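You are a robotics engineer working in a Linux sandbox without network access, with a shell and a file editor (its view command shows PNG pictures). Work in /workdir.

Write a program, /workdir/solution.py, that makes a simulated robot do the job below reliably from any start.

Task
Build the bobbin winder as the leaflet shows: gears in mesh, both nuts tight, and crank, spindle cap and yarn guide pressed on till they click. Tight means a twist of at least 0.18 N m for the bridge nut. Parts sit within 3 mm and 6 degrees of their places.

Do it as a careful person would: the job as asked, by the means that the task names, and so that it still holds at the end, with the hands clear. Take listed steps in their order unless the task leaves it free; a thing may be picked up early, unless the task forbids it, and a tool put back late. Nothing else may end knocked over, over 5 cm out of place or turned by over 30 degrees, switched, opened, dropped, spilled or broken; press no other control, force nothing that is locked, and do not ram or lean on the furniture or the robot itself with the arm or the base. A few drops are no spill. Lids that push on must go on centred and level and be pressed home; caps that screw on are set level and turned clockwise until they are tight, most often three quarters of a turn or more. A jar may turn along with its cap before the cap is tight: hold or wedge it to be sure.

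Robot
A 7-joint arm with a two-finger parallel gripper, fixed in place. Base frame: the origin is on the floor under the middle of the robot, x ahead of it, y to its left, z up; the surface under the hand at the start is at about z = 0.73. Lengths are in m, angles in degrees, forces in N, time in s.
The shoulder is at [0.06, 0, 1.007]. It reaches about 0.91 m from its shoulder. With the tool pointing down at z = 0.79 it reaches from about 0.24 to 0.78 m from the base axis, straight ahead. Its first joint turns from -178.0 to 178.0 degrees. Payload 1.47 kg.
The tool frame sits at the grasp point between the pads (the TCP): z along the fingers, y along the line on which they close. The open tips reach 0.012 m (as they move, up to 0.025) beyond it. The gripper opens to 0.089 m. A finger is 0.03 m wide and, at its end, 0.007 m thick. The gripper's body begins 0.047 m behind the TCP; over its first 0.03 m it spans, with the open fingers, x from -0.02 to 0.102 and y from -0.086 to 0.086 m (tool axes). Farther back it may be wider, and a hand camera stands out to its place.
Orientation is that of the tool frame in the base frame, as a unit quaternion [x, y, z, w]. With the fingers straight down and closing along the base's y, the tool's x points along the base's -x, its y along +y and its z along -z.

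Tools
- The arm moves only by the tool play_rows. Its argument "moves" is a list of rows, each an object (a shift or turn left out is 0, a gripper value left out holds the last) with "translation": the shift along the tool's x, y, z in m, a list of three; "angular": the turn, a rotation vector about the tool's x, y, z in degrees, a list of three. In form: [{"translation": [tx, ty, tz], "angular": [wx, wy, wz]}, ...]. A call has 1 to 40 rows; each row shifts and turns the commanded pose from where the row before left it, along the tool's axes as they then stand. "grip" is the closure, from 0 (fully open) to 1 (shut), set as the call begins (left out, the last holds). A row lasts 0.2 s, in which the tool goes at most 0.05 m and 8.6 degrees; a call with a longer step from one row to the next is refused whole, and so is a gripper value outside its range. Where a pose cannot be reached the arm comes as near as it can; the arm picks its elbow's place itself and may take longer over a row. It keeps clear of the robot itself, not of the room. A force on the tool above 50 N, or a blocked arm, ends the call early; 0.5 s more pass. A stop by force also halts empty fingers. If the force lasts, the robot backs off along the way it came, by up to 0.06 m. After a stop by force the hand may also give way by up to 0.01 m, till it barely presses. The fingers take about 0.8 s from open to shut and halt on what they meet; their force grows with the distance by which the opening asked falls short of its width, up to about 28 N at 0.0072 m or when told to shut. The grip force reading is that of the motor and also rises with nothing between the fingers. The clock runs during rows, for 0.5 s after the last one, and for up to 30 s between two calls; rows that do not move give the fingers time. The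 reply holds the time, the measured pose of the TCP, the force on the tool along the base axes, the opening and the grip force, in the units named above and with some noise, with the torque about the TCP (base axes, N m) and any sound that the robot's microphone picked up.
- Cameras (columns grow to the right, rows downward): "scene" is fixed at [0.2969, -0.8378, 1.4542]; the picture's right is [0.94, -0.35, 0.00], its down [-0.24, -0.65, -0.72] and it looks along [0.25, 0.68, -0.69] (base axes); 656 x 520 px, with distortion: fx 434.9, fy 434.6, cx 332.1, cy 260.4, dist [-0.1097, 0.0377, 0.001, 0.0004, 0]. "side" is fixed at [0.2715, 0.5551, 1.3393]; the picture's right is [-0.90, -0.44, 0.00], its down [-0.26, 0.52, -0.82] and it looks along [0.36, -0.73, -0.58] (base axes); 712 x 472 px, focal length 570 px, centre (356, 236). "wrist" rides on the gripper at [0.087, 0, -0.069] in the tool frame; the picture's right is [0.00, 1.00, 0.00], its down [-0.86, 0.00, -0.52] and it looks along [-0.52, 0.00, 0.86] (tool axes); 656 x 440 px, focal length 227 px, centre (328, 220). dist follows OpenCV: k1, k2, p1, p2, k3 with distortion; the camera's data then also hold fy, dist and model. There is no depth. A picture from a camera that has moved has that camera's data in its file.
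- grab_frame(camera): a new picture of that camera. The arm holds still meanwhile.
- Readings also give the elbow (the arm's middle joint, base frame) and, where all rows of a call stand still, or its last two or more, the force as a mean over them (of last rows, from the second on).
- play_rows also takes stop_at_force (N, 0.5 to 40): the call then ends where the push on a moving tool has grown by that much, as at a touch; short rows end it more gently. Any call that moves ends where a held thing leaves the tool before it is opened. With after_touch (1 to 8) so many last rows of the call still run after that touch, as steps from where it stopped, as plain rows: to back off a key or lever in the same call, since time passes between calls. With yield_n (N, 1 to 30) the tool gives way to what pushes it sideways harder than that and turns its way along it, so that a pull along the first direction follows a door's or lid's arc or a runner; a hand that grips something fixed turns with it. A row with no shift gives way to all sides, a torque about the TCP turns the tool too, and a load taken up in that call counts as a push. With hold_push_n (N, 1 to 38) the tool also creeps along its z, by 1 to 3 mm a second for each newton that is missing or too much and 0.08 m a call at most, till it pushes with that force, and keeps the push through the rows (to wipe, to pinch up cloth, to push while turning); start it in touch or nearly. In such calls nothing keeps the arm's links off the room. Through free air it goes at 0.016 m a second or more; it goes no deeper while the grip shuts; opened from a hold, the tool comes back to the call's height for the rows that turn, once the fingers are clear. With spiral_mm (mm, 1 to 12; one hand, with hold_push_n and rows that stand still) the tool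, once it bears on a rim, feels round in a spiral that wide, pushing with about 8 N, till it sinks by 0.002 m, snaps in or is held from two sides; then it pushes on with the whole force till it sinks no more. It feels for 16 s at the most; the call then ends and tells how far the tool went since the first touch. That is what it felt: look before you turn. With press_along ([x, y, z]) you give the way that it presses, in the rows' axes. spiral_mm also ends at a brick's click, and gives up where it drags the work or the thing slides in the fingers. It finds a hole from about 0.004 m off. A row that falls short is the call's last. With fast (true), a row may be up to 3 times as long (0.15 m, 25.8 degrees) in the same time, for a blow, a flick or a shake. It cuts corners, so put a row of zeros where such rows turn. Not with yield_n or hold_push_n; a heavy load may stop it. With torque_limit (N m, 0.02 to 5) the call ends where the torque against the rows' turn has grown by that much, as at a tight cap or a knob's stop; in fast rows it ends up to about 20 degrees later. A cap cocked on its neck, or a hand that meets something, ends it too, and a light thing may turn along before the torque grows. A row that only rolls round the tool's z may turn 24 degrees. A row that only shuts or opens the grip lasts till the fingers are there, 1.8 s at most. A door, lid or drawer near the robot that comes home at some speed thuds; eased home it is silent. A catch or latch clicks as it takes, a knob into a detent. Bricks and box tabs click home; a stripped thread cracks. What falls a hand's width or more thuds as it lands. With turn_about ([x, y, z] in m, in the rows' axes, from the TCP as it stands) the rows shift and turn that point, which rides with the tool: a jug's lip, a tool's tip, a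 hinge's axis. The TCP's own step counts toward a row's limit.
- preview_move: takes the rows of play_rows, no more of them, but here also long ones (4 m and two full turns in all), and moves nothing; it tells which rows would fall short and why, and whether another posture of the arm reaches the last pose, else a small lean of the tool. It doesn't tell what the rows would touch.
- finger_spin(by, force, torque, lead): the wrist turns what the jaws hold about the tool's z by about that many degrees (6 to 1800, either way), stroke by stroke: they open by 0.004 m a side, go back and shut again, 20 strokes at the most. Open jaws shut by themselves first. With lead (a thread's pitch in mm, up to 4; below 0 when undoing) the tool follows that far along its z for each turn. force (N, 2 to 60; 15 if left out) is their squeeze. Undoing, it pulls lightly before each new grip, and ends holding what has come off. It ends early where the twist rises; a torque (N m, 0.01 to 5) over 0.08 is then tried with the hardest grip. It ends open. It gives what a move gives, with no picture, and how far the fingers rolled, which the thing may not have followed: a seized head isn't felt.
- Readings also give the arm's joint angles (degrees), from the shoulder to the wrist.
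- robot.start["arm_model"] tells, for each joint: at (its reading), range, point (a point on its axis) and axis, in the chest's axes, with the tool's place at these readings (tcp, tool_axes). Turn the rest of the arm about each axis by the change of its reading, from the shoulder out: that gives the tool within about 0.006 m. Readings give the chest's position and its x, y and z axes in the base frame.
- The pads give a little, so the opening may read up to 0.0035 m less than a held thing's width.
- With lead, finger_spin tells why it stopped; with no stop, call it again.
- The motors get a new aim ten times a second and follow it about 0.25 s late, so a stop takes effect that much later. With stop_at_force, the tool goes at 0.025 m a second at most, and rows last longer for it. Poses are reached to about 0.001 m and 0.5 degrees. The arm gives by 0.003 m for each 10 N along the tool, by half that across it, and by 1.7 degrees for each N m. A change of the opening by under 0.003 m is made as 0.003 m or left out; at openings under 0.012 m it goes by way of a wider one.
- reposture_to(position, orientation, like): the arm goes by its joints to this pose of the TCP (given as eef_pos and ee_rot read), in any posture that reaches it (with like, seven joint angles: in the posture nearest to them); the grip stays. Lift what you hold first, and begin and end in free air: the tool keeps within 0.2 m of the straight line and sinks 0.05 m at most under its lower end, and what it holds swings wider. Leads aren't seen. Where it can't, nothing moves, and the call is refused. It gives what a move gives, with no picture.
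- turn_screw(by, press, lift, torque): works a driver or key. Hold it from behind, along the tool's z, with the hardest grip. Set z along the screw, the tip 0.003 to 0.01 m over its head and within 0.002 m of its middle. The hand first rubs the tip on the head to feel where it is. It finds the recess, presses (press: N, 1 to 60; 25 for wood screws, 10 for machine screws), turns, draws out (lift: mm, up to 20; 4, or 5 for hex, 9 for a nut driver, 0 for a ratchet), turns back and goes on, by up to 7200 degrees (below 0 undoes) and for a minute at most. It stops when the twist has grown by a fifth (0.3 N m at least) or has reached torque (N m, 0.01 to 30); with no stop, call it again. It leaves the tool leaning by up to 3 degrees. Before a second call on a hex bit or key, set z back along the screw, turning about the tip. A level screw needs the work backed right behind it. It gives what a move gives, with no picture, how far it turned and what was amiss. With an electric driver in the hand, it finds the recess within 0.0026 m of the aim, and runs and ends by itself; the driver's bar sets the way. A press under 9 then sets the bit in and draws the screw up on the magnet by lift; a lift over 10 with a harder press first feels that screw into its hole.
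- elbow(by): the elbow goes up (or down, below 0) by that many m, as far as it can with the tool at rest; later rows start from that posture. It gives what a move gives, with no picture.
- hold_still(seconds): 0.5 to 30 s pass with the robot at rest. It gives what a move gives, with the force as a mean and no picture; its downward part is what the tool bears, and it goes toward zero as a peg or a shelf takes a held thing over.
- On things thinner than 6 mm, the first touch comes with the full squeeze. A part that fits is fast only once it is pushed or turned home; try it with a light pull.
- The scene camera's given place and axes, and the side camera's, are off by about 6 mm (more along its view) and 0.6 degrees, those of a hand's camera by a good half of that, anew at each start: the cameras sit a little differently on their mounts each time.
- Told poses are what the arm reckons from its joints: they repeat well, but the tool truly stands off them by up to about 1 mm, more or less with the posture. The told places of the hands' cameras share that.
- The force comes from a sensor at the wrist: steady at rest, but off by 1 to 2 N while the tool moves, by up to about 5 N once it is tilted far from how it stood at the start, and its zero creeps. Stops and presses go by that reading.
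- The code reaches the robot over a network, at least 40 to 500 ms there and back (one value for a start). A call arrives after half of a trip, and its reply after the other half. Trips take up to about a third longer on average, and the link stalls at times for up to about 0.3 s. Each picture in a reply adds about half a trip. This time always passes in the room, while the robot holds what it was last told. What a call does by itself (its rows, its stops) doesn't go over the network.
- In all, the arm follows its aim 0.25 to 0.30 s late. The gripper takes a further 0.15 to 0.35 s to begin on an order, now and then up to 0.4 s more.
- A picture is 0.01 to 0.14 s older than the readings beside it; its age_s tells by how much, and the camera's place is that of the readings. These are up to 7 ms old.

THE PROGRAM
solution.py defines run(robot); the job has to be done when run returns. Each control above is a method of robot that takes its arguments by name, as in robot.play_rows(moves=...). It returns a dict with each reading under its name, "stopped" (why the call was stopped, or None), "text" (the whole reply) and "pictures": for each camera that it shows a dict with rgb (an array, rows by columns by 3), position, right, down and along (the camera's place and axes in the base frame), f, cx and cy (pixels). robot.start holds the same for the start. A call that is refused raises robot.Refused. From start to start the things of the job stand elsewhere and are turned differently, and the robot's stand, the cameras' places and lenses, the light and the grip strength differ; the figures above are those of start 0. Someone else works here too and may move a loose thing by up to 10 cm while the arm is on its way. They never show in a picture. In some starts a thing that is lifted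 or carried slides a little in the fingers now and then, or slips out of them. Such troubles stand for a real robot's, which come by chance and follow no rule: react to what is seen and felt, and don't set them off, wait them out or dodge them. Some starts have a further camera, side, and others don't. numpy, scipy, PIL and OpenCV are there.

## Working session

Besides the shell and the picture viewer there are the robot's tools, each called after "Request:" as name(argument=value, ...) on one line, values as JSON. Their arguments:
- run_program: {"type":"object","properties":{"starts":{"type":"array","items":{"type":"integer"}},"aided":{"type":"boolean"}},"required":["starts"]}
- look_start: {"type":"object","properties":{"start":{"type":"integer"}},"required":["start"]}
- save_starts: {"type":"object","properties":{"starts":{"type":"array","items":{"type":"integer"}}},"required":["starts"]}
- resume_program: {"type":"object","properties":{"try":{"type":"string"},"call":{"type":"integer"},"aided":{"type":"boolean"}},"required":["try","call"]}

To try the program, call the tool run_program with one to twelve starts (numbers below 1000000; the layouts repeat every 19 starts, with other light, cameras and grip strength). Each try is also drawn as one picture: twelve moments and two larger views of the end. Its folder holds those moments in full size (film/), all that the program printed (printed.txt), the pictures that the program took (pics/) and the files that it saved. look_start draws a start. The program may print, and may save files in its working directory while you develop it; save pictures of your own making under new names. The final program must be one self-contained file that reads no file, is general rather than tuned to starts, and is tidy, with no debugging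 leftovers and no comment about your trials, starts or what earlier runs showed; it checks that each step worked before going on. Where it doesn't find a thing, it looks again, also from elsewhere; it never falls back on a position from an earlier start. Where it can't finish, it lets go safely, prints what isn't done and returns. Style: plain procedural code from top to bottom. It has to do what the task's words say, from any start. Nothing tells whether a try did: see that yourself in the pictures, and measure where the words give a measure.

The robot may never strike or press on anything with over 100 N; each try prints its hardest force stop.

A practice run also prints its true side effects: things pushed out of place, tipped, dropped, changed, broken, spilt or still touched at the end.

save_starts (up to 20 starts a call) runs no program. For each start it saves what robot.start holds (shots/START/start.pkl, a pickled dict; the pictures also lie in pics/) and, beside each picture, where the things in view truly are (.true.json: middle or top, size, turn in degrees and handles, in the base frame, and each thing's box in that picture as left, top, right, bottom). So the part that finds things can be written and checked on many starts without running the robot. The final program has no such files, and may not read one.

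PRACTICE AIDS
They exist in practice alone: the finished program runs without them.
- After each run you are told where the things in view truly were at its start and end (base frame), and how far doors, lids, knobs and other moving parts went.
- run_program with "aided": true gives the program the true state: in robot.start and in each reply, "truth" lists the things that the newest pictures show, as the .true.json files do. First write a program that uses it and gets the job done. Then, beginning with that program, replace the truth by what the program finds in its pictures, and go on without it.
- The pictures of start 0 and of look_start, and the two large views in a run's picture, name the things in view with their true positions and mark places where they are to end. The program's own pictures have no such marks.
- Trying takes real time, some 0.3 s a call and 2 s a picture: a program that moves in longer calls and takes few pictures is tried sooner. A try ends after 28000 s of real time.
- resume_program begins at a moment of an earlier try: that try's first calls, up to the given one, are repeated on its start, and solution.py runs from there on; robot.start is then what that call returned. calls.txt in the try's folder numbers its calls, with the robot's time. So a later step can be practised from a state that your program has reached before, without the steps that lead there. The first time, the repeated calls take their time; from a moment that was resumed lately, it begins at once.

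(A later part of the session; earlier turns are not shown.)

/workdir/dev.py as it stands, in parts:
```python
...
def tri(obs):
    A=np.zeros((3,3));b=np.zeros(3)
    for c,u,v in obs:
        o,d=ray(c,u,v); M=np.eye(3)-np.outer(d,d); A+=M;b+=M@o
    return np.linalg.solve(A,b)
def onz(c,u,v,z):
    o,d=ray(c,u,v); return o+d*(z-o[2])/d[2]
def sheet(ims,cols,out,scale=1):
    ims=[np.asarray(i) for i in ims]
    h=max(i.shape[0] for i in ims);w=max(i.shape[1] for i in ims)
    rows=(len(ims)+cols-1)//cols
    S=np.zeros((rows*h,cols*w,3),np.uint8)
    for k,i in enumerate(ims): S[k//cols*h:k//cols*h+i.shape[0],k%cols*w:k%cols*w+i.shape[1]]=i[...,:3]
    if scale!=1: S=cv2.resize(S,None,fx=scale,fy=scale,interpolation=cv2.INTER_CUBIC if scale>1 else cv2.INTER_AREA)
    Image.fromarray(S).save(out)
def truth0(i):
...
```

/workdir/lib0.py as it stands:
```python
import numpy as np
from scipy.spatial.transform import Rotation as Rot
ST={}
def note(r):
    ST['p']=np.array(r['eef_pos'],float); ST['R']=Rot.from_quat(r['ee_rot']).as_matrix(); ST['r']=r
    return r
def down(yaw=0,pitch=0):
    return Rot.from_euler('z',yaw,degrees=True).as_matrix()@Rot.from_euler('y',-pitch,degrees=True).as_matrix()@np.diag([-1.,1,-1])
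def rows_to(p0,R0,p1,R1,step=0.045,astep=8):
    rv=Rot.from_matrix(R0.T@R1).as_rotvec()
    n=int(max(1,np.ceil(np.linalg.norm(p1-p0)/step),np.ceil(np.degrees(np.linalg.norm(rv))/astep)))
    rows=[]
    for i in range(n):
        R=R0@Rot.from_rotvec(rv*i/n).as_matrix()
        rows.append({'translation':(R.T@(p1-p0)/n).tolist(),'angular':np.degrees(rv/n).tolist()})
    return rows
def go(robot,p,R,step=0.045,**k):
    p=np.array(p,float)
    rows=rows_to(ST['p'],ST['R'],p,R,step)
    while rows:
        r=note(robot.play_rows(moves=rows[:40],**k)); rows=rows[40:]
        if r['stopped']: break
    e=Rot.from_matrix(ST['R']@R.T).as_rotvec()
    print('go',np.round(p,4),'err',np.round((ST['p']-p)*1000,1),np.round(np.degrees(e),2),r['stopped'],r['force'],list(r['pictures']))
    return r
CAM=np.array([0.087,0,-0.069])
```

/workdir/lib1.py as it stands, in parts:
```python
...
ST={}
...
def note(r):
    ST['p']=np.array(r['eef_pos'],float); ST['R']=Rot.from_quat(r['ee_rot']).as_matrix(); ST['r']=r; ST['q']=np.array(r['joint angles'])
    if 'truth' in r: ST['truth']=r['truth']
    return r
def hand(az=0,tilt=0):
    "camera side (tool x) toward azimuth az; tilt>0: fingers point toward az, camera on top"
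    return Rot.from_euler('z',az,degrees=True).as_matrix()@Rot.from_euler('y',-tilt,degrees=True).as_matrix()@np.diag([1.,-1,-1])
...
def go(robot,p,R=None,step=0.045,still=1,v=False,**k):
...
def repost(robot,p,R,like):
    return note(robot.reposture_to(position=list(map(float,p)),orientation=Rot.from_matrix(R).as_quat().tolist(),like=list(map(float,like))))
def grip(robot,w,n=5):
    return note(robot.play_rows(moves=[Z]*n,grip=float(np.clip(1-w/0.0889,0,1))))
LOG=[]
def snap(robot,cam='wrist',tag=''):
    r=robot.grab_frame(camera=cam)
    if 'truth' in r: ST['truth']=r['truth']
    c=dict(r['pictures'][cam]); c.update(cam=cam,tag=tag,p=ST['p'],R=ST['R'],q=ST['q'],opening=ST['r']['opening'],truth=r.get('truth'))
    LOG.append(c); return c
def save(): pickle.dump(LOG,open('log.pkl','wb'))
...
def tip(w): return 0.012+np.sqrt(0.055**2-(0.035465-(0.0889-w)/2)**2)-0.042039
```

```bash
cd /workdir; head -32 runs/003_start0/printed.txt | cut -c1-260; ls runs/003_start0; python3 -c "
from dev import *
L=pickle.load(open('runs/003_start0/log.pkl','rb'))
S=[c for c in L if c['cam']=='side']
ims=[S[i]['rgb'][0:472,156:556] for i in (0,1,4,6)]
sheet(ims,4,'v/a.png',1.15)
for c in S[:2]: print(c['p'],c['R'].round(3))
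"
```

```text
rep t 3.5 p [0.4997, 0.0004, 1.0603] F [-0.1, 0.0, 0.4] T [-0.01, -0.02, 0.0] o 0.0888 g 0.1 stop None {}
[ -1.9  -7.7   1.7 110.1   0.3  77.7  -0.4]
go [0.4063 0.2829 0.9895] err [ 0.8  0.6 -0.8] [-0.3   0.07 -0.1 ] None [0.2, 0.4, -0.2] [ 13.  -5.  10. 123.  39.  69. -20.]
go [0.4063 0.2829 0.9895] err [-0.3 -1.4  0.5] [ 0.25 -0.07 -0.04] None [0.3, 0.7, -0.1] [ 10.  -5.  12. 124.  39.  69.  69.]
grip 0.089 t 11.0 p [0.4061, 0.2816, 0.9898] F [0.2, 0.7, -0.2] T [-0.05, -0.01, 0.03] o 0.0888 g 0.0 stop None {'mean force': [0.18, 0.71, -0.16]}
grip 0.070 t 13.7 p [0.4061, 0.2816, 0.9897] F [0.2, 0.7, -0.2] T [-0.05, 0.0, 0.04] o 0.07 g 0.1 stop None {'mean force': [0.21, 0.71, -0.17]}
grip 0.050 t 16.5 p [0.4061, 0.2816, 0.9897] F [0.1, 0.8, -0.1] T [-0.07, -0.01, 0.03] o 0.0501 g 0.0 stop None {'mean force': [0.23, 0.73, -0.15]}
grip 0.035 t 19.1 p [0.4061, 0.2816, 0.9898] F [0.2, 0.8, -0.1] T [-0.07, 0.0, 0.05] o 0.0347 g 0.1 stop None {'mean force': [0.23, 0.73, -0.13]}
grip 0.020 t 21.8 p [0.4061, 0.2816, 0.9898] F [0.3, 0.7, -0.1] T [-0.05, 0.0, 0.04] o 0.0199 g 0.0 stop None {'mean force': [0.21, 0.71, -0.14]}
grip 0.000 t 24.4 p [0.4061, 0.2816, 0.9898] F [0.2, 0.7, -0.1] T [-0.06, -0.01, 0.04] o 0.0 g 22.4 stop None {'mean force': [0.19, 0.7, -0.13]}
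go [0.45 0.   0.9 ] err [-0.8  0.4 -0.3] [ 0.23 -0.11 -0.11] None [-0.2, 0.2, 0.3] [  0. -10.  -0. 140.   0.  50.  -0.]
go [0.45 0.   0.77] err [ 0.7 -0.4  0.1] [-0.46  0.11 -0.11] None [-0.1, 0.1, 0.3] [  1.   8.  -1. 146.  -1.  26.   1.]
go [0.45  0.    0.745] err [ 0.2 -0.5  9.5] [ 0.   -0.11 -0.11] stopped in row 10: the force on the tool changed by as much as was asked; the commanded pose now lies on the row's line, as far along as the tool got [0.0, 0.1, 0.7] [  0.  11.  -0. 146.   0.  23.
touch t 31.5 p [0.4502, -0.0005, 0.7545] F [0.0, 0.1, 0.7] T [-0.01, -0.03, 0.0] o 0.0 g 22.2 stop stopped in row 10: the force on the tool changed by as much as was asked; the commanded pose now lies on the row's line, as far along as the tool got {'stopped i
clock: 31.5
eef_pos: [0.4502, -0.0005, 0.7545]
ee_rot: [1.0, -0.001, 0.001, 0.0]
force: [0.0, 0.1, 0.7]
wrist_torque: [-0.01, -0.03, 0.0]
opening: 0.0
grip_force: 22.2
joint angles: [0.3, 10.9, -0.4, 145.8, 0.2, 23.3, -0.1]
elbow: [0.1668, 0.0, 1.285]
joints allow a turn about the tool's z of: [220.0, -220.0]
chest position: [0.0001, -0.0, 1.007]
chest axes: [[1.0, 0.0, 0.0], [0.0, 1.0, 0.0], [0.0, 0.0, 1.0]]
stopped in row 10: the force on the tool changed by as much as was asked; the commanded pose now lies on the row's line, as far along as the tool got
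still t 32.7 p [0.4501, -0.0005, 0.7545] F [-0.1, 0.0, 0.4] T [0.02, -0.03, -0.01] o 0.0 g 22.5 stop None {'mean force': [-0.09, 0.04, 0.49]}
up10 t 34.0 p [0.4497, -0.001, 0.7647] F [0.0, 0.2, 0.3] T [-0.03, -0.01, 0.01] o 0.0 g 22.2 stop None {'mean force': [-0.1, 0.2, 0.38]}
up120 t 35.3 p [0.4496, -0.0009, 0.8839] F [0.5, 0.5, 0.5] T [-0.08, 0.04, 0.01] o 0.0773 g 0.0 stop None {}
still t 36.1 p [0.4497, -0.0013, 0.8847] F [0.0, 0.0, 0.2] T [0.0, 0.0, 0.01] o 0.0885 g 0.2 stop None {'mean force': [0.06, 0.19, 0.19]}
still t 37.2 p [0.4496, -0.0013, 0.8847] F [0.0, 0.2, 0.2] T [-0.04, -0.01, 0.01] o 0.0885 g 0.1 stop None {'mean force': [0.06, 0.2, 0.21]}
calls.txt
film
film.png
log.pkl
pics
printed.txt
solution.py
[0.4071 0.2835 0.9887] [[ 0.897  0.36  -0.257]
 [ 0.442 -0.735  0.514]
 [-0.003 -0.574 -0.819]]
[0.4061 0.2816 0.9898] [[ 0.363 -0.896 -0.256]
 [-0.73  -0.444  0.52 ]
 [-0.579 -0.002 -0.815]]
```

View /workdir/v/a.png

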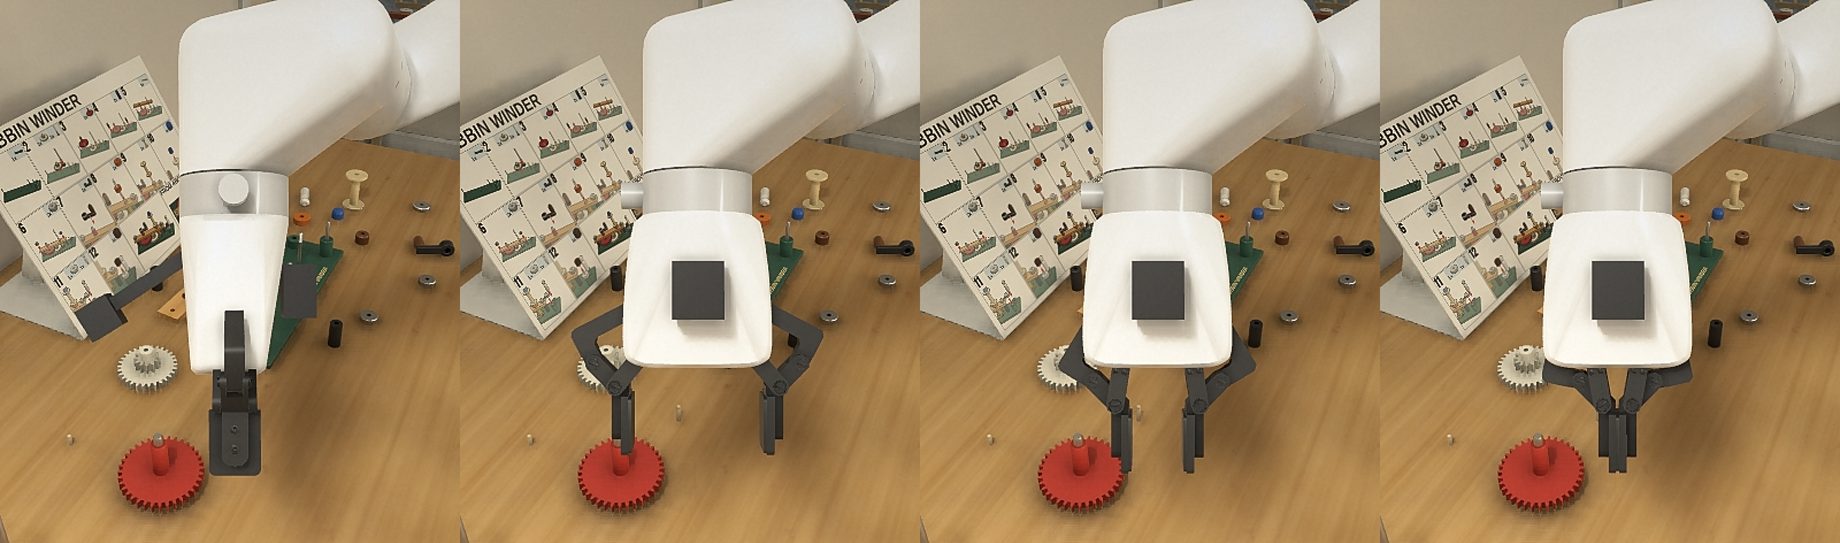

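```bash
cd /workdir
python3 -c "
from dev import *
L=pickle.load(open('runs/003_start0/log.pkl','rb'))
B=[c for c in L if c['tag']=='base']; F=[c for c in L if c['tag']=='fingers']
print(B[0]['position'],B[0]['right'],B[0]['f'],B[0]['age_s'])
for i in range(19):
    c=pickle.load(open(f'shots/{i}/start.pkl','rb'))['pictures']['wrist']; print(c['f'],c['cx'],c['cy'],c.get('dist'),end='; ')
ims=[B[11]['rgb'][40:300,100:520],B[16]['rgb'][40:300,100:520],F[3]['rgb'][180:440,118:538],F[0]['rgb'][180:440,118:538]]
sheet(ims,2,'v/a.png',2)
"
```

```text
[ 0.6493 -0.1099  0.9298] [ 0.0014 -1.      0.0028] 226.8 0.049
226.8 328.0 220.0 None; 226.8 328.0 220.0 None; 226.8 328.0 220.0 None; 226.8 328.0 220.0 None; 226.8 328.0 220.0 None; 226.8 328.0 220.0 None; 226.8 328.0 220.0 None; 226.8 328.0 220.0 None; 226.8 328.0 220.0 None; 226.8 328.0 220.0 None; 226.8 328.0 220.0 None; 226.8 328.0 220.0 None; 226.8 328.0 220.0 None; 226.8 328.0 220.0 None; 226.8 328.0 220.0 None; 226.8 328.0 220.0 None; 226.8 328.0 220.0 None; 226.8 328.0 220.0 None; 226.8 328.0 220.0 None; 
```

View /workdir/v/a.png

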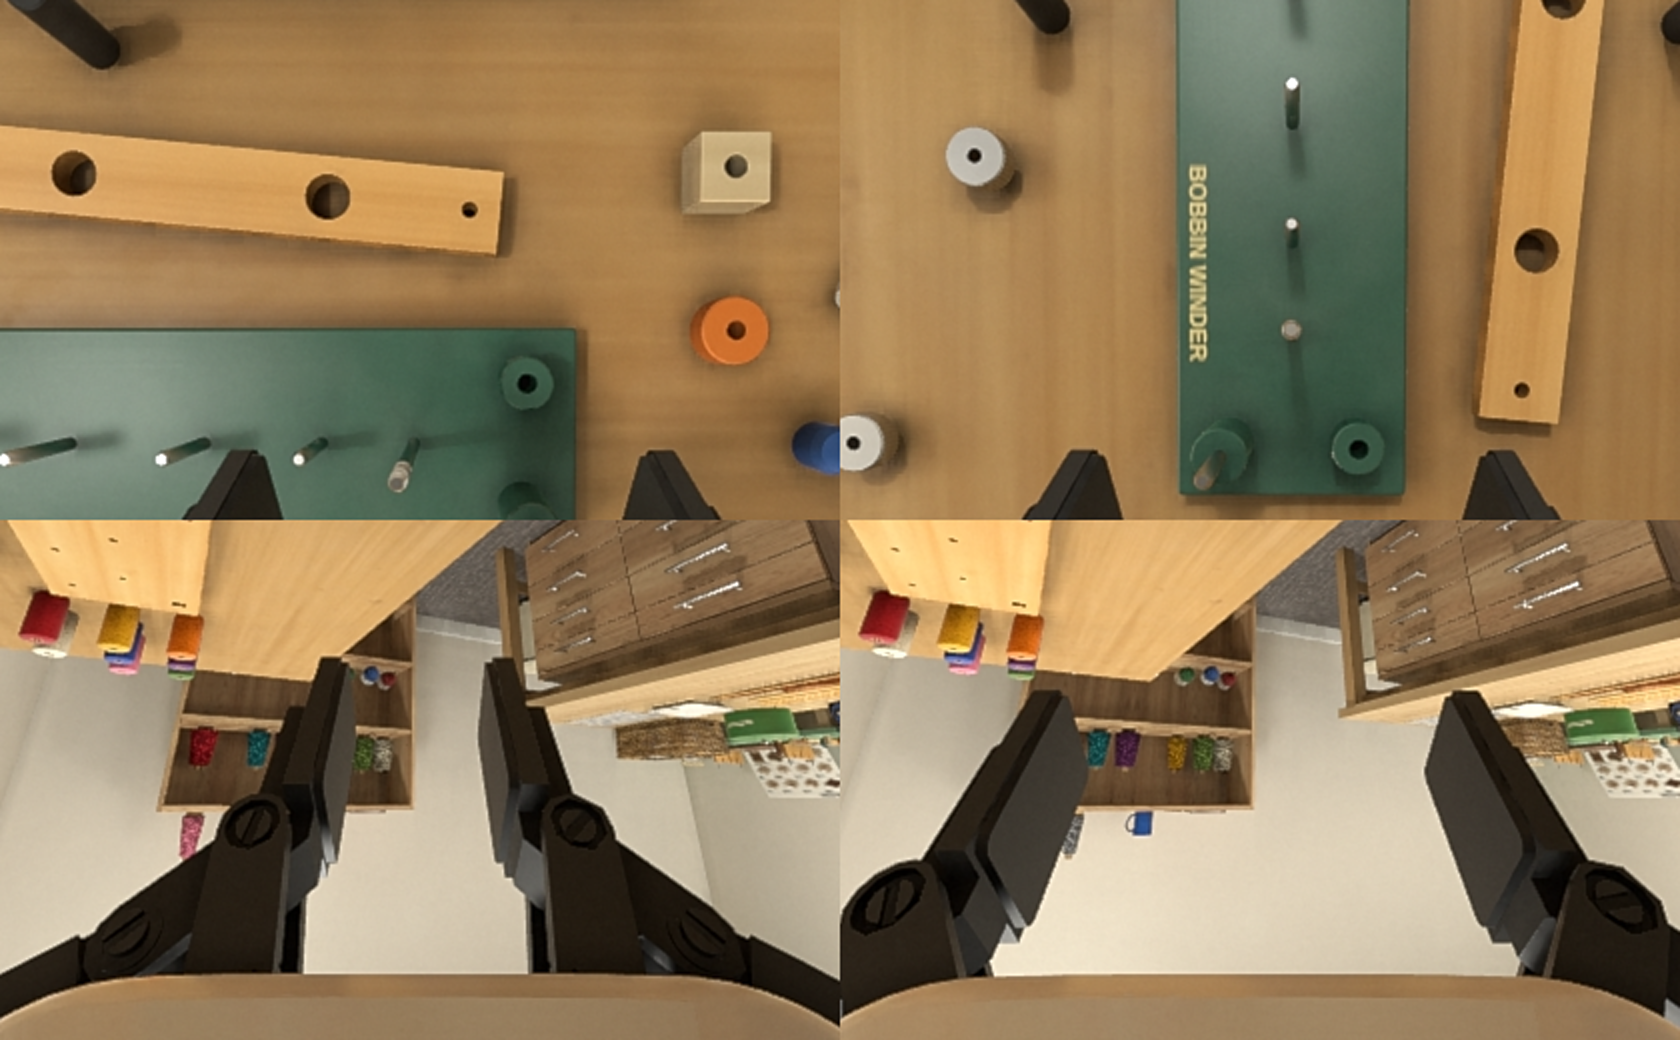

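```bash
cd /workdir; python3 -c "
from dev import *
np.set_printoptions(precision=4,suppress=True)
L=pickle.load(open('runs/003_start0/log.pkl','rb'))
B=[c for c in L if c['tag']=='base']
a=lambda u,v:(B[11],100+u/2,40+v/2); b=lambda u,v:(B[16],100+(u-840)/2,40+v/2)
o=np.array([.563,-.19,.73])
for n,p,q in (('pin3',(162,459),(1292,84)),('pin4',(299,459),(1291,225)),('stud5',(398,482),(1291,330)),('sock',(527,383),(1359,448)),('corner',(576,329),(1404,493)),('bh',(469,210),(1521,390)),('bH',(328,197),(1536,250))):
    print(n,tri([a(*p),b(*q)])-o)
for p in ((73,443),(207,443),(323,443),(413,443)): print(onz(*a(*p),.736)-o)
print(onz(*b(1204,480),.736+.05)-o,onz(*b(1220,450),.736+.025)-o)
"
cat > vis.py <<'E'
import numpy as np, cv2
from scipy.spatial.transform import Rotation as Rot
def cyl(z0,z1,r0,r1=None,x=0.,y=0.,col=None,solid=True):
    return dict(kind='cyl',lo=z0*1e-3,hi=z1*1e-3,r0=r0*1e-3,r1=(r0 if r1 is None else r1)*1e-3,xy=np.array([x,y])*1e-3,col=col)
def box(x0,x1,y0,y1,z0,z1,col=None):
    return dict(kind='box',lo=np.array([x0,y0,z0])*1e-3,hi=np.array([x1,y1,z1])*1e-3,col=col)
def hole(z,r,x=0.,y=0.):
    return dict(kind='hole',z=z*1e-3,r=r*1e-3,xy=np.array([x,y])*1e-3)
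def teeth(z,n,root,tipr,wr,wt,phase=0.):
    return dict(kind='teeth',z=z*1e-3,n=n,root=root*1e-3,tip=tipr*1e-3,wr=wr*1e-3,wt=wt*1e-3,phase=phase)
def hidden(shape,P,eye,gap=2e-4):
    D=eye-P; L=np.linalg.norm(D,axis=1); D=D/L[:,None]; D=np.where(np.abs(D)<1e-9,1e-9,D)
    out=np.zeros(len(P),bool)
    for s in shape:
        if s['kind']=='box':
            a=(s['lo']+gap-P)/D; b=(s['hi']-gap-P)/D
            out|=np.maximum(np.minimum(a,b).max(1),0)<np.minimum(np.maximum(a,b).min(1),L)
        elif s['kind']=='cyl':
            a=(s['lo']-P[:,2])/D[:,2]; b=(s['hi']-P[:,2])/D[:,2]
            t0=np.maximum(np.minimum(a,b),gap); t1=np.minimum(np.maximum(a,b),L)
            k=(s['r1']-s['r0'])/(s['hi']-s['lo']); o=P[:,:2]-s['xy']
            r=s['r0']-gap+k*(P[:,2]-s['lo']); dr=k*D[:,2]
            A=(D[:,:2]**2).sum(1)-dr**2; B=(o*D[:,:2]).sum(1)-r*dr; C=(o**2).sum(1)-r**2
            tm=np.clip(-B/np.where(np.abs(A)<1e-9,1e-9,A),t0,t1)
            out|=(t0<t1)&(np.min([A*t*t+2*B*t+C for t in (t0,t1,tm)],0)<0)
    return out
def circle(xy,z,r,n):
    a=(np.arange(n)+.5)*2*np.pi/n; c,s=np.cos(a),np.sin(a)
    return np.c_[xy[0]+r*c,xy[1]+r*s,np.full(n,z)],np.c_[-s,c,np.zeros(n)]
def segment(a,b,n):
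    t=(np.arange(n)[:,None]+.5)/n
    return a+t*(b-a),np.tile((b-a)/np.linalg.norm(b-a),(n,1))
def edges(shape,eye,ref=None,step=1e-3):
    "ref: shape that fixes the sample counts"
    E=[];OK=[];ID=[]
    N=lambda l:max(1,int(round(l/step)))
    for i,(s,q) in enumerate(zip(shape,ref or shape)):
        n0=len(E)
        if s['kind']=='hole':
            E.append(circle(s['xy'],s['z'],s['r'],N(2*np.pi*q['r'])));OK.append(True)
        elif s['kind']=='teeth':
            for k in range(s['n']):
                Q=Rot.from_euler('z',s['phase']+360*k/s['n'],degrees=True).as_matrix()
                c=np.array([[s['root'],-s['wr'],s['z']],[s['tip'],-s['wt'],s['z']],[s['tip'],s['wt'],s['z']],[s['root'],s['wr'],s['z']]])@Q.T
                for j,n in ((0,2),(1,1),(2,2)): E.append(segment(c[j],c[j+1],n));OK.append(True)
        elif s['kind']=='cyl':
            E+= [circle(s['xy'],s['lo'],s['r0'],N(2*np.pi*q['r0'])),circle(s['xy'],s['hi'],s['r1'],N(2*np.pi*q['r1']))];OK+=[True,True]
            d=eye[:2]-s['xy']; k=(s['r1']-s['r0'])/(s['hi']-s['lo'])
            c=(s['r0']+k*(eye[2]-s['lo']))/np.linalg.norm(d)
            for sg in (-1,1):
                a=np.arctan2(d[1],d[0])+sg*np.arccos(np.clip(c,-1,1)); u=np.array([np.cos(a),np.sin(a)])
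                E.append(segment(np.r_[s['xy']+s['r0']*u,s['lo']],np.r_[s['xy']+s['r1']*u,s['hi']],N(q['hi']-q['lo'])));OK.append(abs(c)<.95)
        else:
            for ax in range(3):
                for u in (0,1):
                    for v in (0,1):
                        a=s['lo'].copy(); i1,i2=(ax+1)%3,(ax+2)%3
                        if u:a[i1]=s['hi'][i1]
                        if v:a[i2]=s['hi'][i2]
                        b=a.copy(); b[ax]=s['hi'][ax]
                        E.append(segment(a,b,N((q['hi'][ax]-q['lo'][ax])/2)));OK.append(True)
        ID+=[i]*(len(E)-n0)
    rep=[len(e[0]) for e in E]
    P=np.vstack([e[0] for e in E]);T=np.vstack([e[1] for e in E])
    return P,T,np.repeat(OK,rep),np.repeat(ID,rep)
def campose(c,mount):
    "mount: 3 shift + 3 rotvec in camera axes"
    R=np.array([c['right'],c['down'],c['along']],float).T
    return np.array(c['position'],float)+R@mount[:3],R@Rot.from_rotvec(mount[3:6]).as_matrix()
def proj(c,cp,cR,P,fs=1.):
    X=(P-cp)@cR
    return X[:,:2]/X[:,2:]*c['f']*fs+[c['cx']-.5,c['cy']-.5]
def grads(c):
    if 'g' not in c:
        I=cv2.GaussianBlur(c['rgb'].astype(np.float32),(0,0),.6)
        c['g']=np.dstack([cv2.Scharr(I,-1,1,0),cv2.Scharr(I,-1,0,1)])/32
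    return c['g']
def samp(img,uv):
    sh=uv.shape[:-1]; m=uv.reshape(-1,2).astype(np.float32); n=len(m)
    m=np.vstack([m,np.zeros((-n%256,2),np.float32)]).reshape(-1,256,2)
    if img.ndim==3 and img.shape[2]>4:
        r=np.dstack([cv2.remap(np.ascontiguousarray(img[...,k:k+3]),m,None,cv2.INTER_LINEAR) for k in (0,3)])
    else: r=cv2.remap(img,m,None,cv2.INTER_LINEAR)
    return r.reshape(m.shape[0]*256,-1)[:n].reshape(*sh,-1)
def profile(c,uv,nrm,offs):
    g=samp(grads(c),uv[:,None]+offs[None,:,None]*nrm[:,None])
    return np.linalg.norm(g[...,:3]*nrm[:,None,:1]+g[...,3:]*nrm[:,None,1:],axis=2)
def peaks(c,uv,nrm,k):
    offs=np.arange(-k-1,k+1.01,.5); R=profile(c,uv,nrm,offs)
    j=2+np.argmax(R[:,2:-2]*np.exp(-.5*(offs[2:-2]/k)**2)*((R[:,2:-2]>=R[:,1:-3])&(R[:,2:-2]>=R[:,3:-1])),1); i=np.arange(len(uv))
    a,b,d=R[i,j-2],R[i,j],R[i,j+2]; den=np.minimum(a-2*b+d,-1e-3)
    ok=(b>=R[i,j-1])&(b>=R[i,j+1])
    return offs[j]+np.clip(.5*(a-d)/den,-.5,.5),ok*b**2/(b**2+8**2)
def tipz(w): return 0.012+np.sqrt(0.055**2-(0.035465-(0.0889-w)/2)**2)-0.042039
def fingers(w,grow=2):
    t=tipz(w)*1e3+grow;h=w*500
    S=[box(-30,30,-52,52,-150,-45)]
    for sg in (-1,1):
        for a,b,z0,z1 in ((h-grow,h+7+grow,t-42,t),(h,h+13+grow,t-50,t-6),(h,h+45,t-90,t-42)):
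            S.append(box(-15-grow,15+grow,min(sg*a,sg*b),max(sg*a,sg*b),z0,z1))
    return S
E
cat > geo.py <<'E'
from vis import *
from dev import *
from scipy.optimize import least_squares
np.set_printoptions(precision=4,suppress=True,linewidth=200)
def partpose(g):
    R=Rot.from_euler('ZYX',[g.get('yaw',0),g.get('pitch',0),g.get('roll',0)],degrees=True).as_matrix()
    return np.array([g['X'],g['Y'],g['Z']])*1e-3,R
def mount(g): return np.r_[[g.get(k,0)*1e-3 for k in ('mx','my','mz')],np.radians([g.get(k,0) for k in ('rx','ry','rz')])]
def pts(make,g,c,ref,step):
    p,R=partpose(g); cp,cR=campose(c,mount(g)); eye=(cp-p)@R
    P,T,ok,ID=edges(make(g),eye,ref,step)
    return P,T,ok,ID,p,R,cp,cR,eye
def vis_pts(make,g,c,ref,step):
    P,T,ok,ID,p,R,cp,cR,eye=pts(make,g,c,ref,step)
    W=P@R.T+p; uv=proj(c,cp,cR,W,g.get('fs',1)); t=proj(c,cp,cR,W+1e-4*T@R.T,g.get('fs',1))-uv
    t/=np.linalg.norm(t,axis=1)[:,None]+1e-12
    ok=ok&~hidden(make(g),P,eye)&(uv[:,0]>5)&(uv[:,0]<650)&(uv[:,1]>5)&(uv[:,1]<400)&((W-cp)@cR[:,2]>0.02)
    if not g.get('nofing'): ok&=~hidden(fingers(c['opening']),(W-c['p'])@c['R'],(cp-c['p'])@c['R'])
    return uv,np.c_[-t[:,1],t[:,0]],ok,ID
def fitgeo(make,g,free,views,ks=(3,2,1.5,1.5),step=1e-3,prior=2.):
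    g=dict(g)
    for k in ks:
        ref=make(g); M=[]
        for c in views:
            uv,n,ok,ID=vis_pts(make,g,c,ref,step)
            if ok.sum()<10: continue
            d,w=peaks(c,uv[ok],n[ok],k); M.append((c,ok,uv[ok]+d[:,None]*n[ok],n[ok],np.sqrt(w)))
        x0=np.array([g.get(f,0) for f in free],float)
        def res(x):
            h=dict(g);h.update(zip(free,x));out=[]
            for c,ok,tg,n,w in M:
                P,T,_,ID,p,R,cp,cR,eye=pts(make,h,c,ref,step)
                out.append(w*((proj(c,cp,cR,P[ok]@R.T+p,h.get('fs',1))-tg)*n).sum(1))
            return np.r_[np.concatenate(out),(x-x0)/prior]
        s=least_squares(res,x0,loss='cauchy',f_scale=k/3,max_nfev=6,diff_step=None)
        g.update(zip(free,s.x))
    print('mad',np.median(np.abs(s.fun)).round(3),len(s.fun),' '.join(f'{f}={g[f]:.2f}' if f!='fs' else f'fs={g[f]:.4f}' for f in free))
    return g
def overlay(make,g,c,half=None,z=4,step=1e-3):
    uv,n,ok,ID=vis_pts(make,g,c,None,step)
    I=cv2.resize(c['rgb'],None,fx=z,fy=z,interpolation=cv2.INTER_CUBIC)
    for u,v in ((uv[ok]+.5)*z-.5): cv2.circle(I,(int(round(u)),int(round(v))),1 if z>5 else 0,(255,0,255),-1)
    if half:
        m=((uv[ok].min(0)+uv[ok].max(0))/2*z).astype(int) if ok.any() else np.array([328,220])*z
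        h=half*z; I=np.pad(I,((h,h),(h,h),(0,0)))[m[1]:m[1]+2*h,m[0]:m[0]+2*h]
    return I
E

```

```text
pin3 [-0.0005  0.0113  0.041 ]
pin4 [-0.0009 -0.0413  0.0411]
stud5 [-0.0009 -0.0827  0.0718]
sock [ 0.0268 -0.13    0.0275]
corner [ 0.0496 -0.1544  0.0105]
bh [ 0.1022 -0.1072  0.0113]
bH [ 0.1081 -0.0449  0.0116]
[-0.0012  0.0758  0.006 ]
[-0.0015  0.0143  0.006 ]
[-0.0017 -0.039   0.006 ]
[-0.0019 -0.0803  0.006 ]
[-0.032  -0.1355  0.056 ] [-0.0304 -0.1305  0.031 ]
```

```bash
cd /workdir; cat > g_base.py <<'E'
from geo import *
L=pickle.load(open('runs/003_start0/log.pkl','rb'))
B=[c for c in L if c['tag']=='base']
def plate(g): return [box(-g['W'],g['W'],-g['L'],g['L'],0,g['t'])]
def base(g):
    S=plate(g)
    for k in '234': S+=[cyl(g['t'],g['h']-g['c'],g['r'],y=g['y'+k],x=g['x']),cyl(g['h']-g['c'],g['h'],g['r'],g['rt'],y=g['y'+k],x=g['x'])]
    for k in '15': S+=[cyl(g['t'],g['hs0'],g['rs0'],y=g['y'+k],x=g['x']),cyl(g['hs0'],g['hs']-g['c'],g['rs'],y=g['y'+k],x=g['x']),cyl(g['hs']-g['c'],g['hs'],g['rs'],g['rst'],y=g['y'+k],x=g['x'])]
    S+=[cyl(g['t'],g['sh'],g['sr'],x=g['sx'],y=g['sy']),hole(g['sh'],g['shr'],x=g['sx'],y=g['sy'])]
    S+=[cyl(g['t'],g['ph'],g['pr'],x=g['px'],y=g['py']),cyl(g['ph'],g['pph']-g['c'],g['ppr'],x=g['px'],y=g['py']),cyl(g['pph']-g['c'],g['pph'],g['ppr'],g['pprt'],x=g['px'],y=g['py'])]
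    return S
if __name__=='__main__':
    g=dict(X=563,Y=-190,Z=730,W=52,L=155,t=8,h=40,c=1.5,r=3,rt=2,x=0,y1=134,y2=74,y3=12.5,y4=-40,y5=-81,hs0=56,rs0=3,hs=72,rs=4,rst=2.5,sh=26,sr=10,sx=28,sy=-130,shr=4,ph=36,pr=12,px=-28,py=-130,pph=64,ppr=4,pprt=2.5,fs=1)
    mt=['mx','my','mz','rx','ry','rz']
    g=fitgeo(plate,g,mt+['X','Y','yaw'],B,ks=(8,5,3),step=2e-3)
    g=fitgeo(plate,g,mt+['X','Y','yaw','t','W','L'],B,ks=(2,1.5),step=2e-3)
    fr=[k for k in g if k not in mt+['X','Y','yaw','Z','fs','t','W','L']]
    g=fitgeo(base,g,fr,B,ks=(5,3,2),step=1.5e-3)
    g=fitgeo(base,g,fr+mt+['X','Y','yaw','t','W','L'],B,ks=(1.5,1.5),step=1.5e-3)
    pickle.dump(g,open('g_base.pkl','wb'))
    sheet([overlay(base,g,B[i],z=4)[y*4:y*4+760,x*4:x*4+1600] for i,x,y in ((2,100,90),(0,60,90))],1,'v/a.png')
E
time python3 g_base.py
```

```text
mad 0.508 3729 mx=-0.14 my=-2.09 mz=-0.88 rx=0.04 ry=0.31 rz=-0.09 X=562.98 Y=-190.10 yaw=0.05
mad 0.383 3705 mx=0.20 my=-1.37 mz=-1.69 rx=-0.08 ry=0.23 rz=-0.14 X=562.98 Y=-190.29 yaw=0.04 t=10.98 W=51.25 L=154.88
mad 0.433 15572 h=41.44 c=0.54 r=2.38 rt=1.99 x=-0.07 y1=135.81 y2=72.38 y3=12.39 y4=-40.43 y5=-82.12 hs0=55.50 rs0=2.50 hs=72.36 rs=2.76 rst=2.18 sh=26.94 sr=10.89 sx=27.68 sy=-130.48 shr=3.91 ph=40.87 pr=10.54 px=-28.27 py=-130.33 pph=62.72 ppr=3.01 pprt=3.01
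mad 0.36 15545 h=41.16 c=0.96 r=2.58 rt=1.93 x=-0.24 y1=135.16 y2=72.06 y3=12.19 y4=-40.29 y5=-82.02 hs0=55.21 rs0=2.58 hs=72.20 rs=2.95 rst=2.10 sh=26.68 sr=10.94 sx=27.62 sy=-130.04 shr=3.89 ph=40.58 pr=10.53 px=-28.14 py=-130.01 pph=61.97 ppr=2.92 pprt=3.04 mx=0.39 my=-1.17 mz=-0.70 rx=-0.05 ry=0.21 rz=-0.21 X=562.99 Y=-190.27 yaw=0.02 t=11.16 W=50.98 L=154.35
real	0m35.802s
user	0m40.349s
sys	0m0.244s
```

View /workdir/v/a.png

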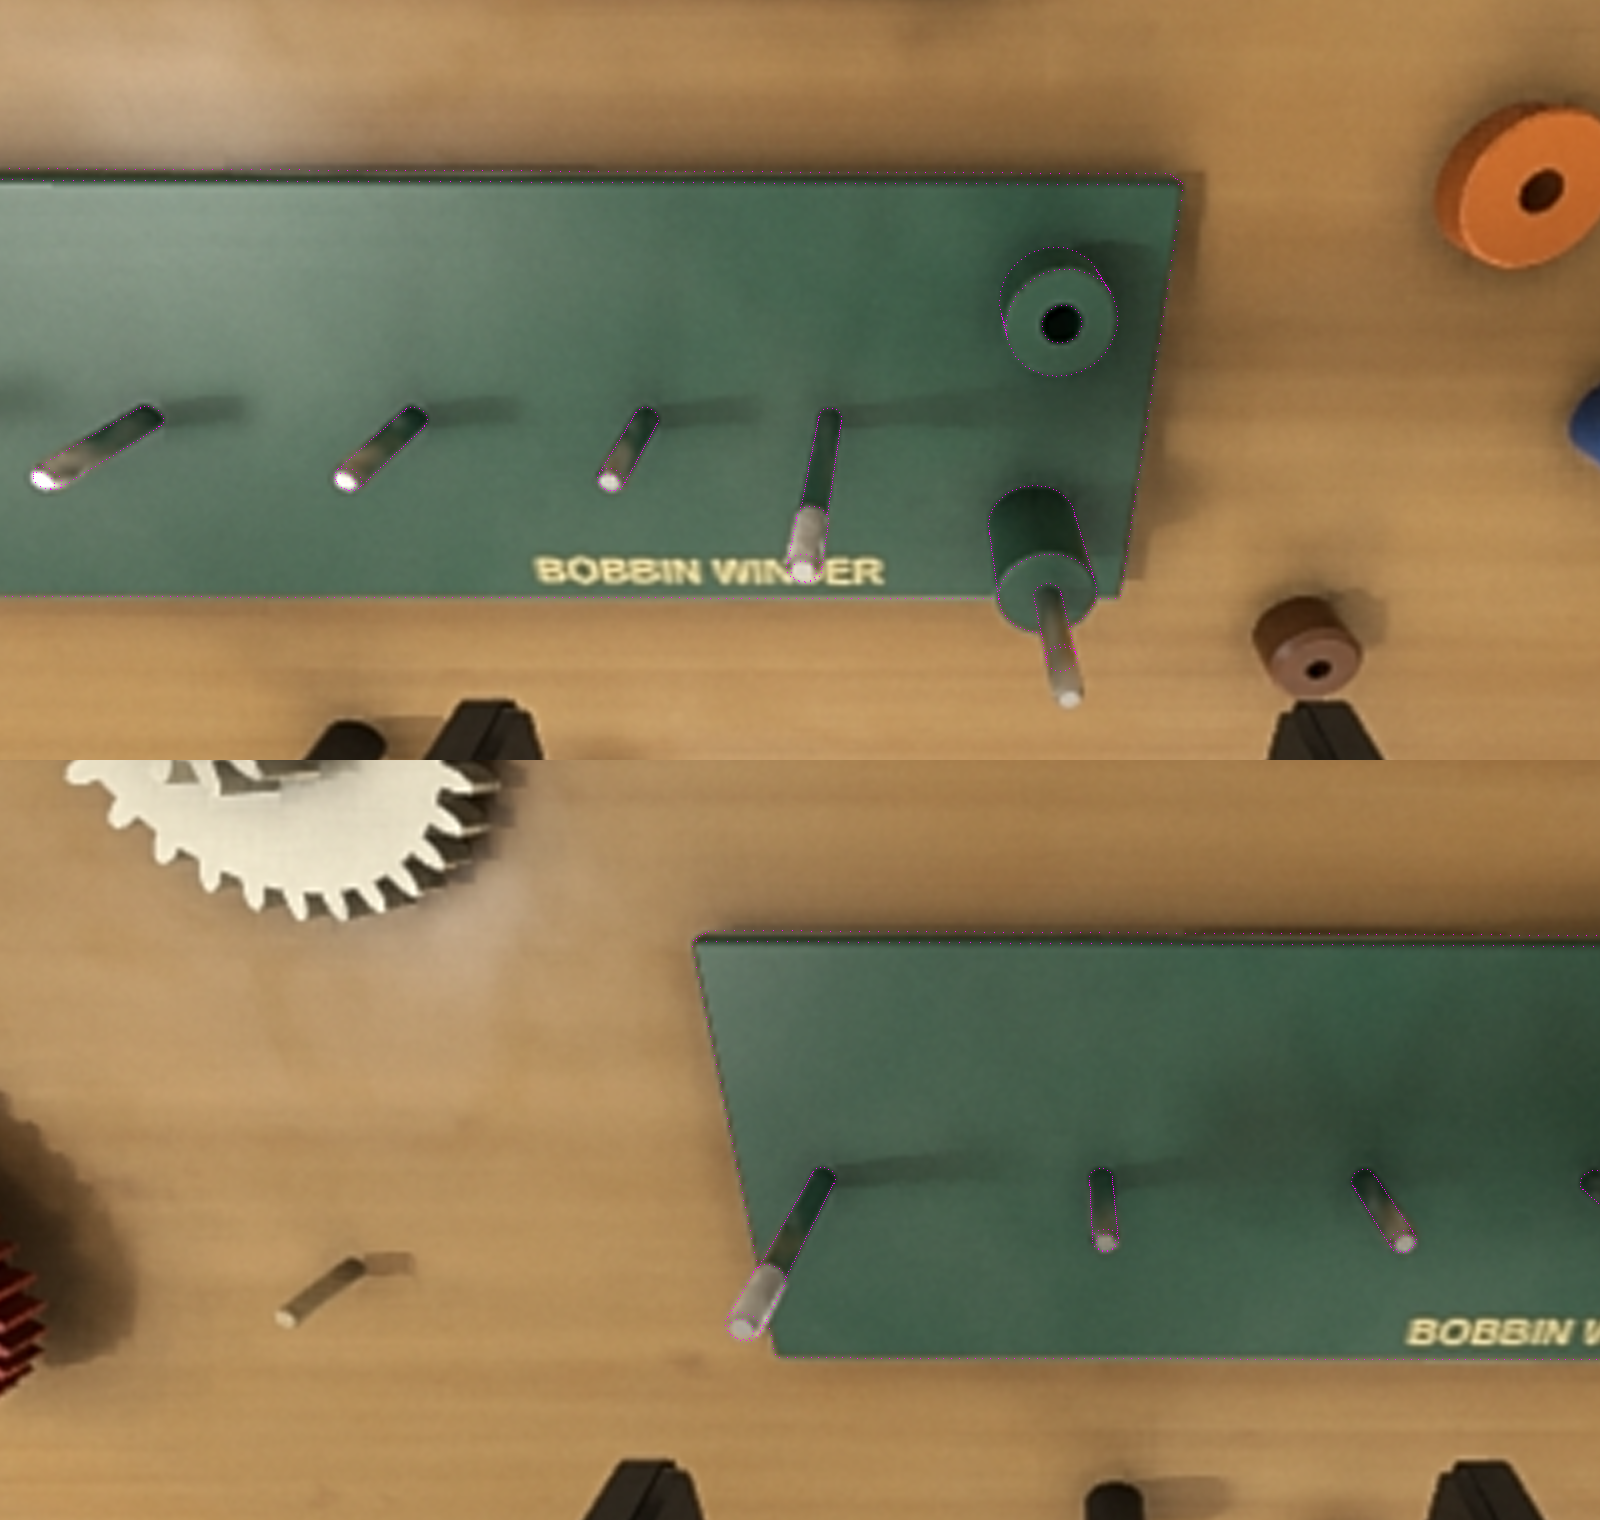

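```bash
cd /workdir
python3 -c "
from dev import *
for t in truth0(14): print(t['name'],t['centre'],t['yaw'],t['tilt'])
"; cat >> lib1.py <<'E'
def turn_go(robot,p,az,tilt=0,**k):
    "go with the roll unwound through the outward direction"
    R=hand(az,tilt); p=np.array(p,float)
    x=ST['R'][:,0]; a0=np.degrees(np.arctan2(x[1],x[0]))
    if abs(a0-az)>150: go(robot,(p+ST['p'])/2,hand((a0+az)/2,0),still=0)
    return go(robot,p,R,**k)
def orbit(robot,c,tag,azs=(-90,0,90),h=0.07,ahead=0.035):
    for az in azs:
        R=hand(az); turn_go(robot,np.array([c[0],c[1],0.73+h+0.02])-ahead*R[:,0],az,still=2); snap(robot,'wrist',tag)
def up(robot,z): 
    return go(robot,[ST['p'][0],ST['p'][1],z],still=0)
def pick(robot,c,az,w,ztip,margin=0.02):
    up(robot,0.95)
    turn_go(robot,[c[0],c[1],0.95],az,grip=1-min(0.0889,w+margin)/0.0889)
    go(robot,[c[0],c[1],0.73+ztip+tip(w)+0.015],hand(az))
    r=go(robot,[c[0],c[1],0.73+ztip+tip(w)],hand(az),step=0.004,stop_at_force=6)
    r=grip(robot,0,3); show('closed',r)
    ST['grasp']=ST['p'].copy()
def probe(robot,d,f=5,step=0.002,tag='probe',**k):
    n=int(np.ceil(d/step)); r=note(robot.play_rows(moves=[{'translation':[0,0,d/n]}]*n+[Z]*2,stop_at_force=f,**k)); sh(tag,r); return r
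def sh(tag,r):
    print(tag,'t',r['clock'],'p',r['eef_pos'],'rise %.1f'%((ST['p'][2]-ST.get('grasp',ST['p'])[2])*1000),'F',r['force'],'T',r['wrist_torque'],'o',r['opening'],'g',r['grip_force'],'|',' / '.join(l[:170] for l in r['text'].split('\n') if l.split(':')[0] not in ('clock','eef_pos','ee_rot','force','wrist_torque','opening','grip_force','joint angles','elbow','chest position','chest axes','mean force') and 'joints allow' not in l))
show=sh
def tt(robot,*names):
    snap(robot,'wrist','chk '+names[0])
    print('   truth',[(t['name'],t['centre'],t['yaw'],t['tilt'],t['foot_top_z']) for t in ST['truth'] if t['name'] in names])
E
cat lib1.py > solution.py; cat >> solution.py <<'E'
def run(robot):
    note(robot.start); T={}
    for t in ST['truth']: T.setdefault(t['name'],[]).append(t['centre'])
    repost(robot,[0.5,0.2,1.0],hand(0),[20,0,0,110,0,70,20])
    for n,h in (('double gear',.07),('spindle gear',.16),('large gear',.1),('spacer',.06),('drive collar',.05),('wooden bobbin',.09),('tension disc',.05),('bridge nut',.05),('spindle cap',.05),('yarn guide',.05),('bridge',.08)):
        c=T[n][0]; up(robot,0.95); go(robot,[min(c[0],0.66),c[1],0.95],still=0)
        orbit(robot,c,n,(-90,-30,30,90) if ST['q'][6]>0 else (90,30,-30,-90),h=h) if c[0]<0.7 else orbit(robot,c,n,(-20,20),h=h,ahead=0.06)
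    save()
E
```

```text
spindle gear [0.446, 0.381, 0.8] 62.0 0
double gear [0.425, 0.467, 0.748] -176.0 0
large gear [0.41, 0.255, 0.768] 92.0 0
spacer [0.548, 0.491, 0.749] -163.0 0
spacer [0.58, 0.417, 0.749] -88.0 0
bridge [0.692, 0.243, 0.735] -108.0 0
drive collar [0.596, -0.065, 0.736] -32.0 0
wooden bobbin [0.74, -0.079, 0.763] 134.0 0
tension disc [0.454, 0.168, 0.734] 19.0 0
tension weight [0.757, -0.149, 0.739] 115.0 0
bridge nut [0.472, -0.087, 0.736] 108.0 0
bridge nut [0.483, -0.145, 0.736] -139.0 0
crank [0.847, -0.117, 0.741] 24.0 90
spindle cap [0.436, 0.063, 0.739] -162.0 0
yarn guide [0.543, -0.268, 0.738] -114.0 89
winder base [0.563, 0.21, 0.766] -90.0 0
```

```bash
cd /workdir; cat >> lib1.py <<'E'
def hand_boxes(w):
    t=tip(w);h=w/2
    B=[(-.027,.027,-.05,.05,-.10,-.047),(-.038,.038,-.05,.05,-.30,-.10),(-.056,-.03,-.018,.018,-.13,-.092),(.073,.11,-.016,.016,-.11,-.072),(.03,.08,-.01,.01,-.135,-.09)]
    for s in (-1,1):
        for x,y0,y1,z0,z1 in ((.015,h,h+.007,t-.042,t),(.011,h,h+.0125,t-.042,t-.006),(.014,h,h+.022,t-.055,t-.04),(.013,h,max(h+.042,.05),-.078,t-.052)):
            B.append((-x,x,min(s*y0,s*y1),max(s*y0,s*y1),z0,z1))
    return np.array(B)
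def cloud(skip=None):
    P=[]
    for t in ST['all']:
        if t is skip: continue
        c=np.array(t['centre']);s=np.array(t['size']);z0,z1=t['foot_top_z']
        if t['name']=='winder base':
            P+=[[c[0]+x,c[1]+y,z] for x,y,h in ((0,.135,.072),(0,-.082,.072),(-.028,-.13,.062),(.028,-.13,.027),(0,.072,.04),(0,.012,.04),(0,-.04,.04)) for z in 0.73+np.linspace(0,h,8)]
            P+=[[c[0]+x,c[1]+y,.74] for x in np.linspace(-.052,.052,12) for y in np.linspace(-.155,.155,32)]
            P+=[[c[0]+.209+.476*u,c[1]+y,.73+.88*u] for u in np.linspace(0,.3,30) for y in np.linspace(-.21,.215,43)]
            P+=[[c[0]+x,c[1]+.52,z] for x in np.linspace(-.1,.2,30) for z in np.linspace(.73,.83,10)]
            P+=[[c[0]+.115+x,c[1]-.222+y,.75] for x in (-.015,0,.015) for y in (-.015,0,.015)]
        elif t['name']=='bridge':
            a=np.radians(t['yaw']);P+=[[c[0]+u*np.cos(a)-v*np.sin(a),c[1]+u*np.sin(a)+v*np.cos(a),z1] for u in np.linspace(-.122,.122,25) for v in (-.018,0,.018)]
        else:
            r=max(s[:2])/2 if t['tilt']<45 else max(s)/2
            for z in np.arange(z1,z0,-.008):
                rr=r if 'gear' not in t['name'] or z<z0+.024 else .009
                P+=[[c[0]+rr*np.cos(a),c[1]+rr*np.sin(a),z] for a in np.arange(0,6.28,.008/rr)]
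    return np.array(P)
def clear(P,p,R,w):
    X=(P-p)@R;B=hand_boxes(w)
    d=np.maximum(np.maximum(B[None,:,0::2]-X[:,None],X[:,None]-B[None,:,1::2]),0)
    return np.linalg.norm(d,axis=2).min()
def best_az(t,w,z,azs=range(-120,121,10)):
    P=cloud(t);c=t['centre']
    return max(azs,key=lambda a:min(.015,min(clear(P,np.array([c[0],c[1],z+d]),hand(a),w) for d in (0,.02,.05)))-abs(a)*1e-5)
def orbit(robot,t,azs,h,ahead=0.04):
    P=cloud();c=t['centre']
    for az in azs:
        R=hand(az);p=np.array([c[0],c[1],0.75+h])-ahead*R[:,0]
        if np.hypot(p[0]-.06,p[1])>.705: continue
        while min(clear(P,p+[0,0,d],R,.0889) for d in (0,.02,.04,.06))<.012: p[2]+=.01
        up(robot,.92);turn_go(robot,[p[0],p[1],max(.92,p[2])],az,still=0);go(robot,p,R,still=2);snap(robot,'wrist',t['name']);LOG[-1]['thing']=t
E
cat lib1.py > solution.py; cat >> solution.py <<'E'
def run(robot):
    note(robot.start); ST['all']=ST['truth']
    repost(robot,[0.5,0.0,1.0],hand(0),[0,0,0,110,0,70,0])
    done=set()
    for t in sorted(ST['all'],key=lambda t:t['centre'][1]):
        n=t['name'];c=t['centre']
        if n=='winder base' or n in done or np.hypot(c[0]-.06,c[1])>.69: continue
        done.add(n)
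        a=np.degrees(np.arctan2(c[1],c[0]-.06)); azs=a+np.array([-130,-45,45,130])
        orbit(robot,t,azs if ST['q'][6]>0 else azs[::-1],h=max(.03,t['foot_top_z'][1]-.73))
    save()
E
```

```text
(no output)
```

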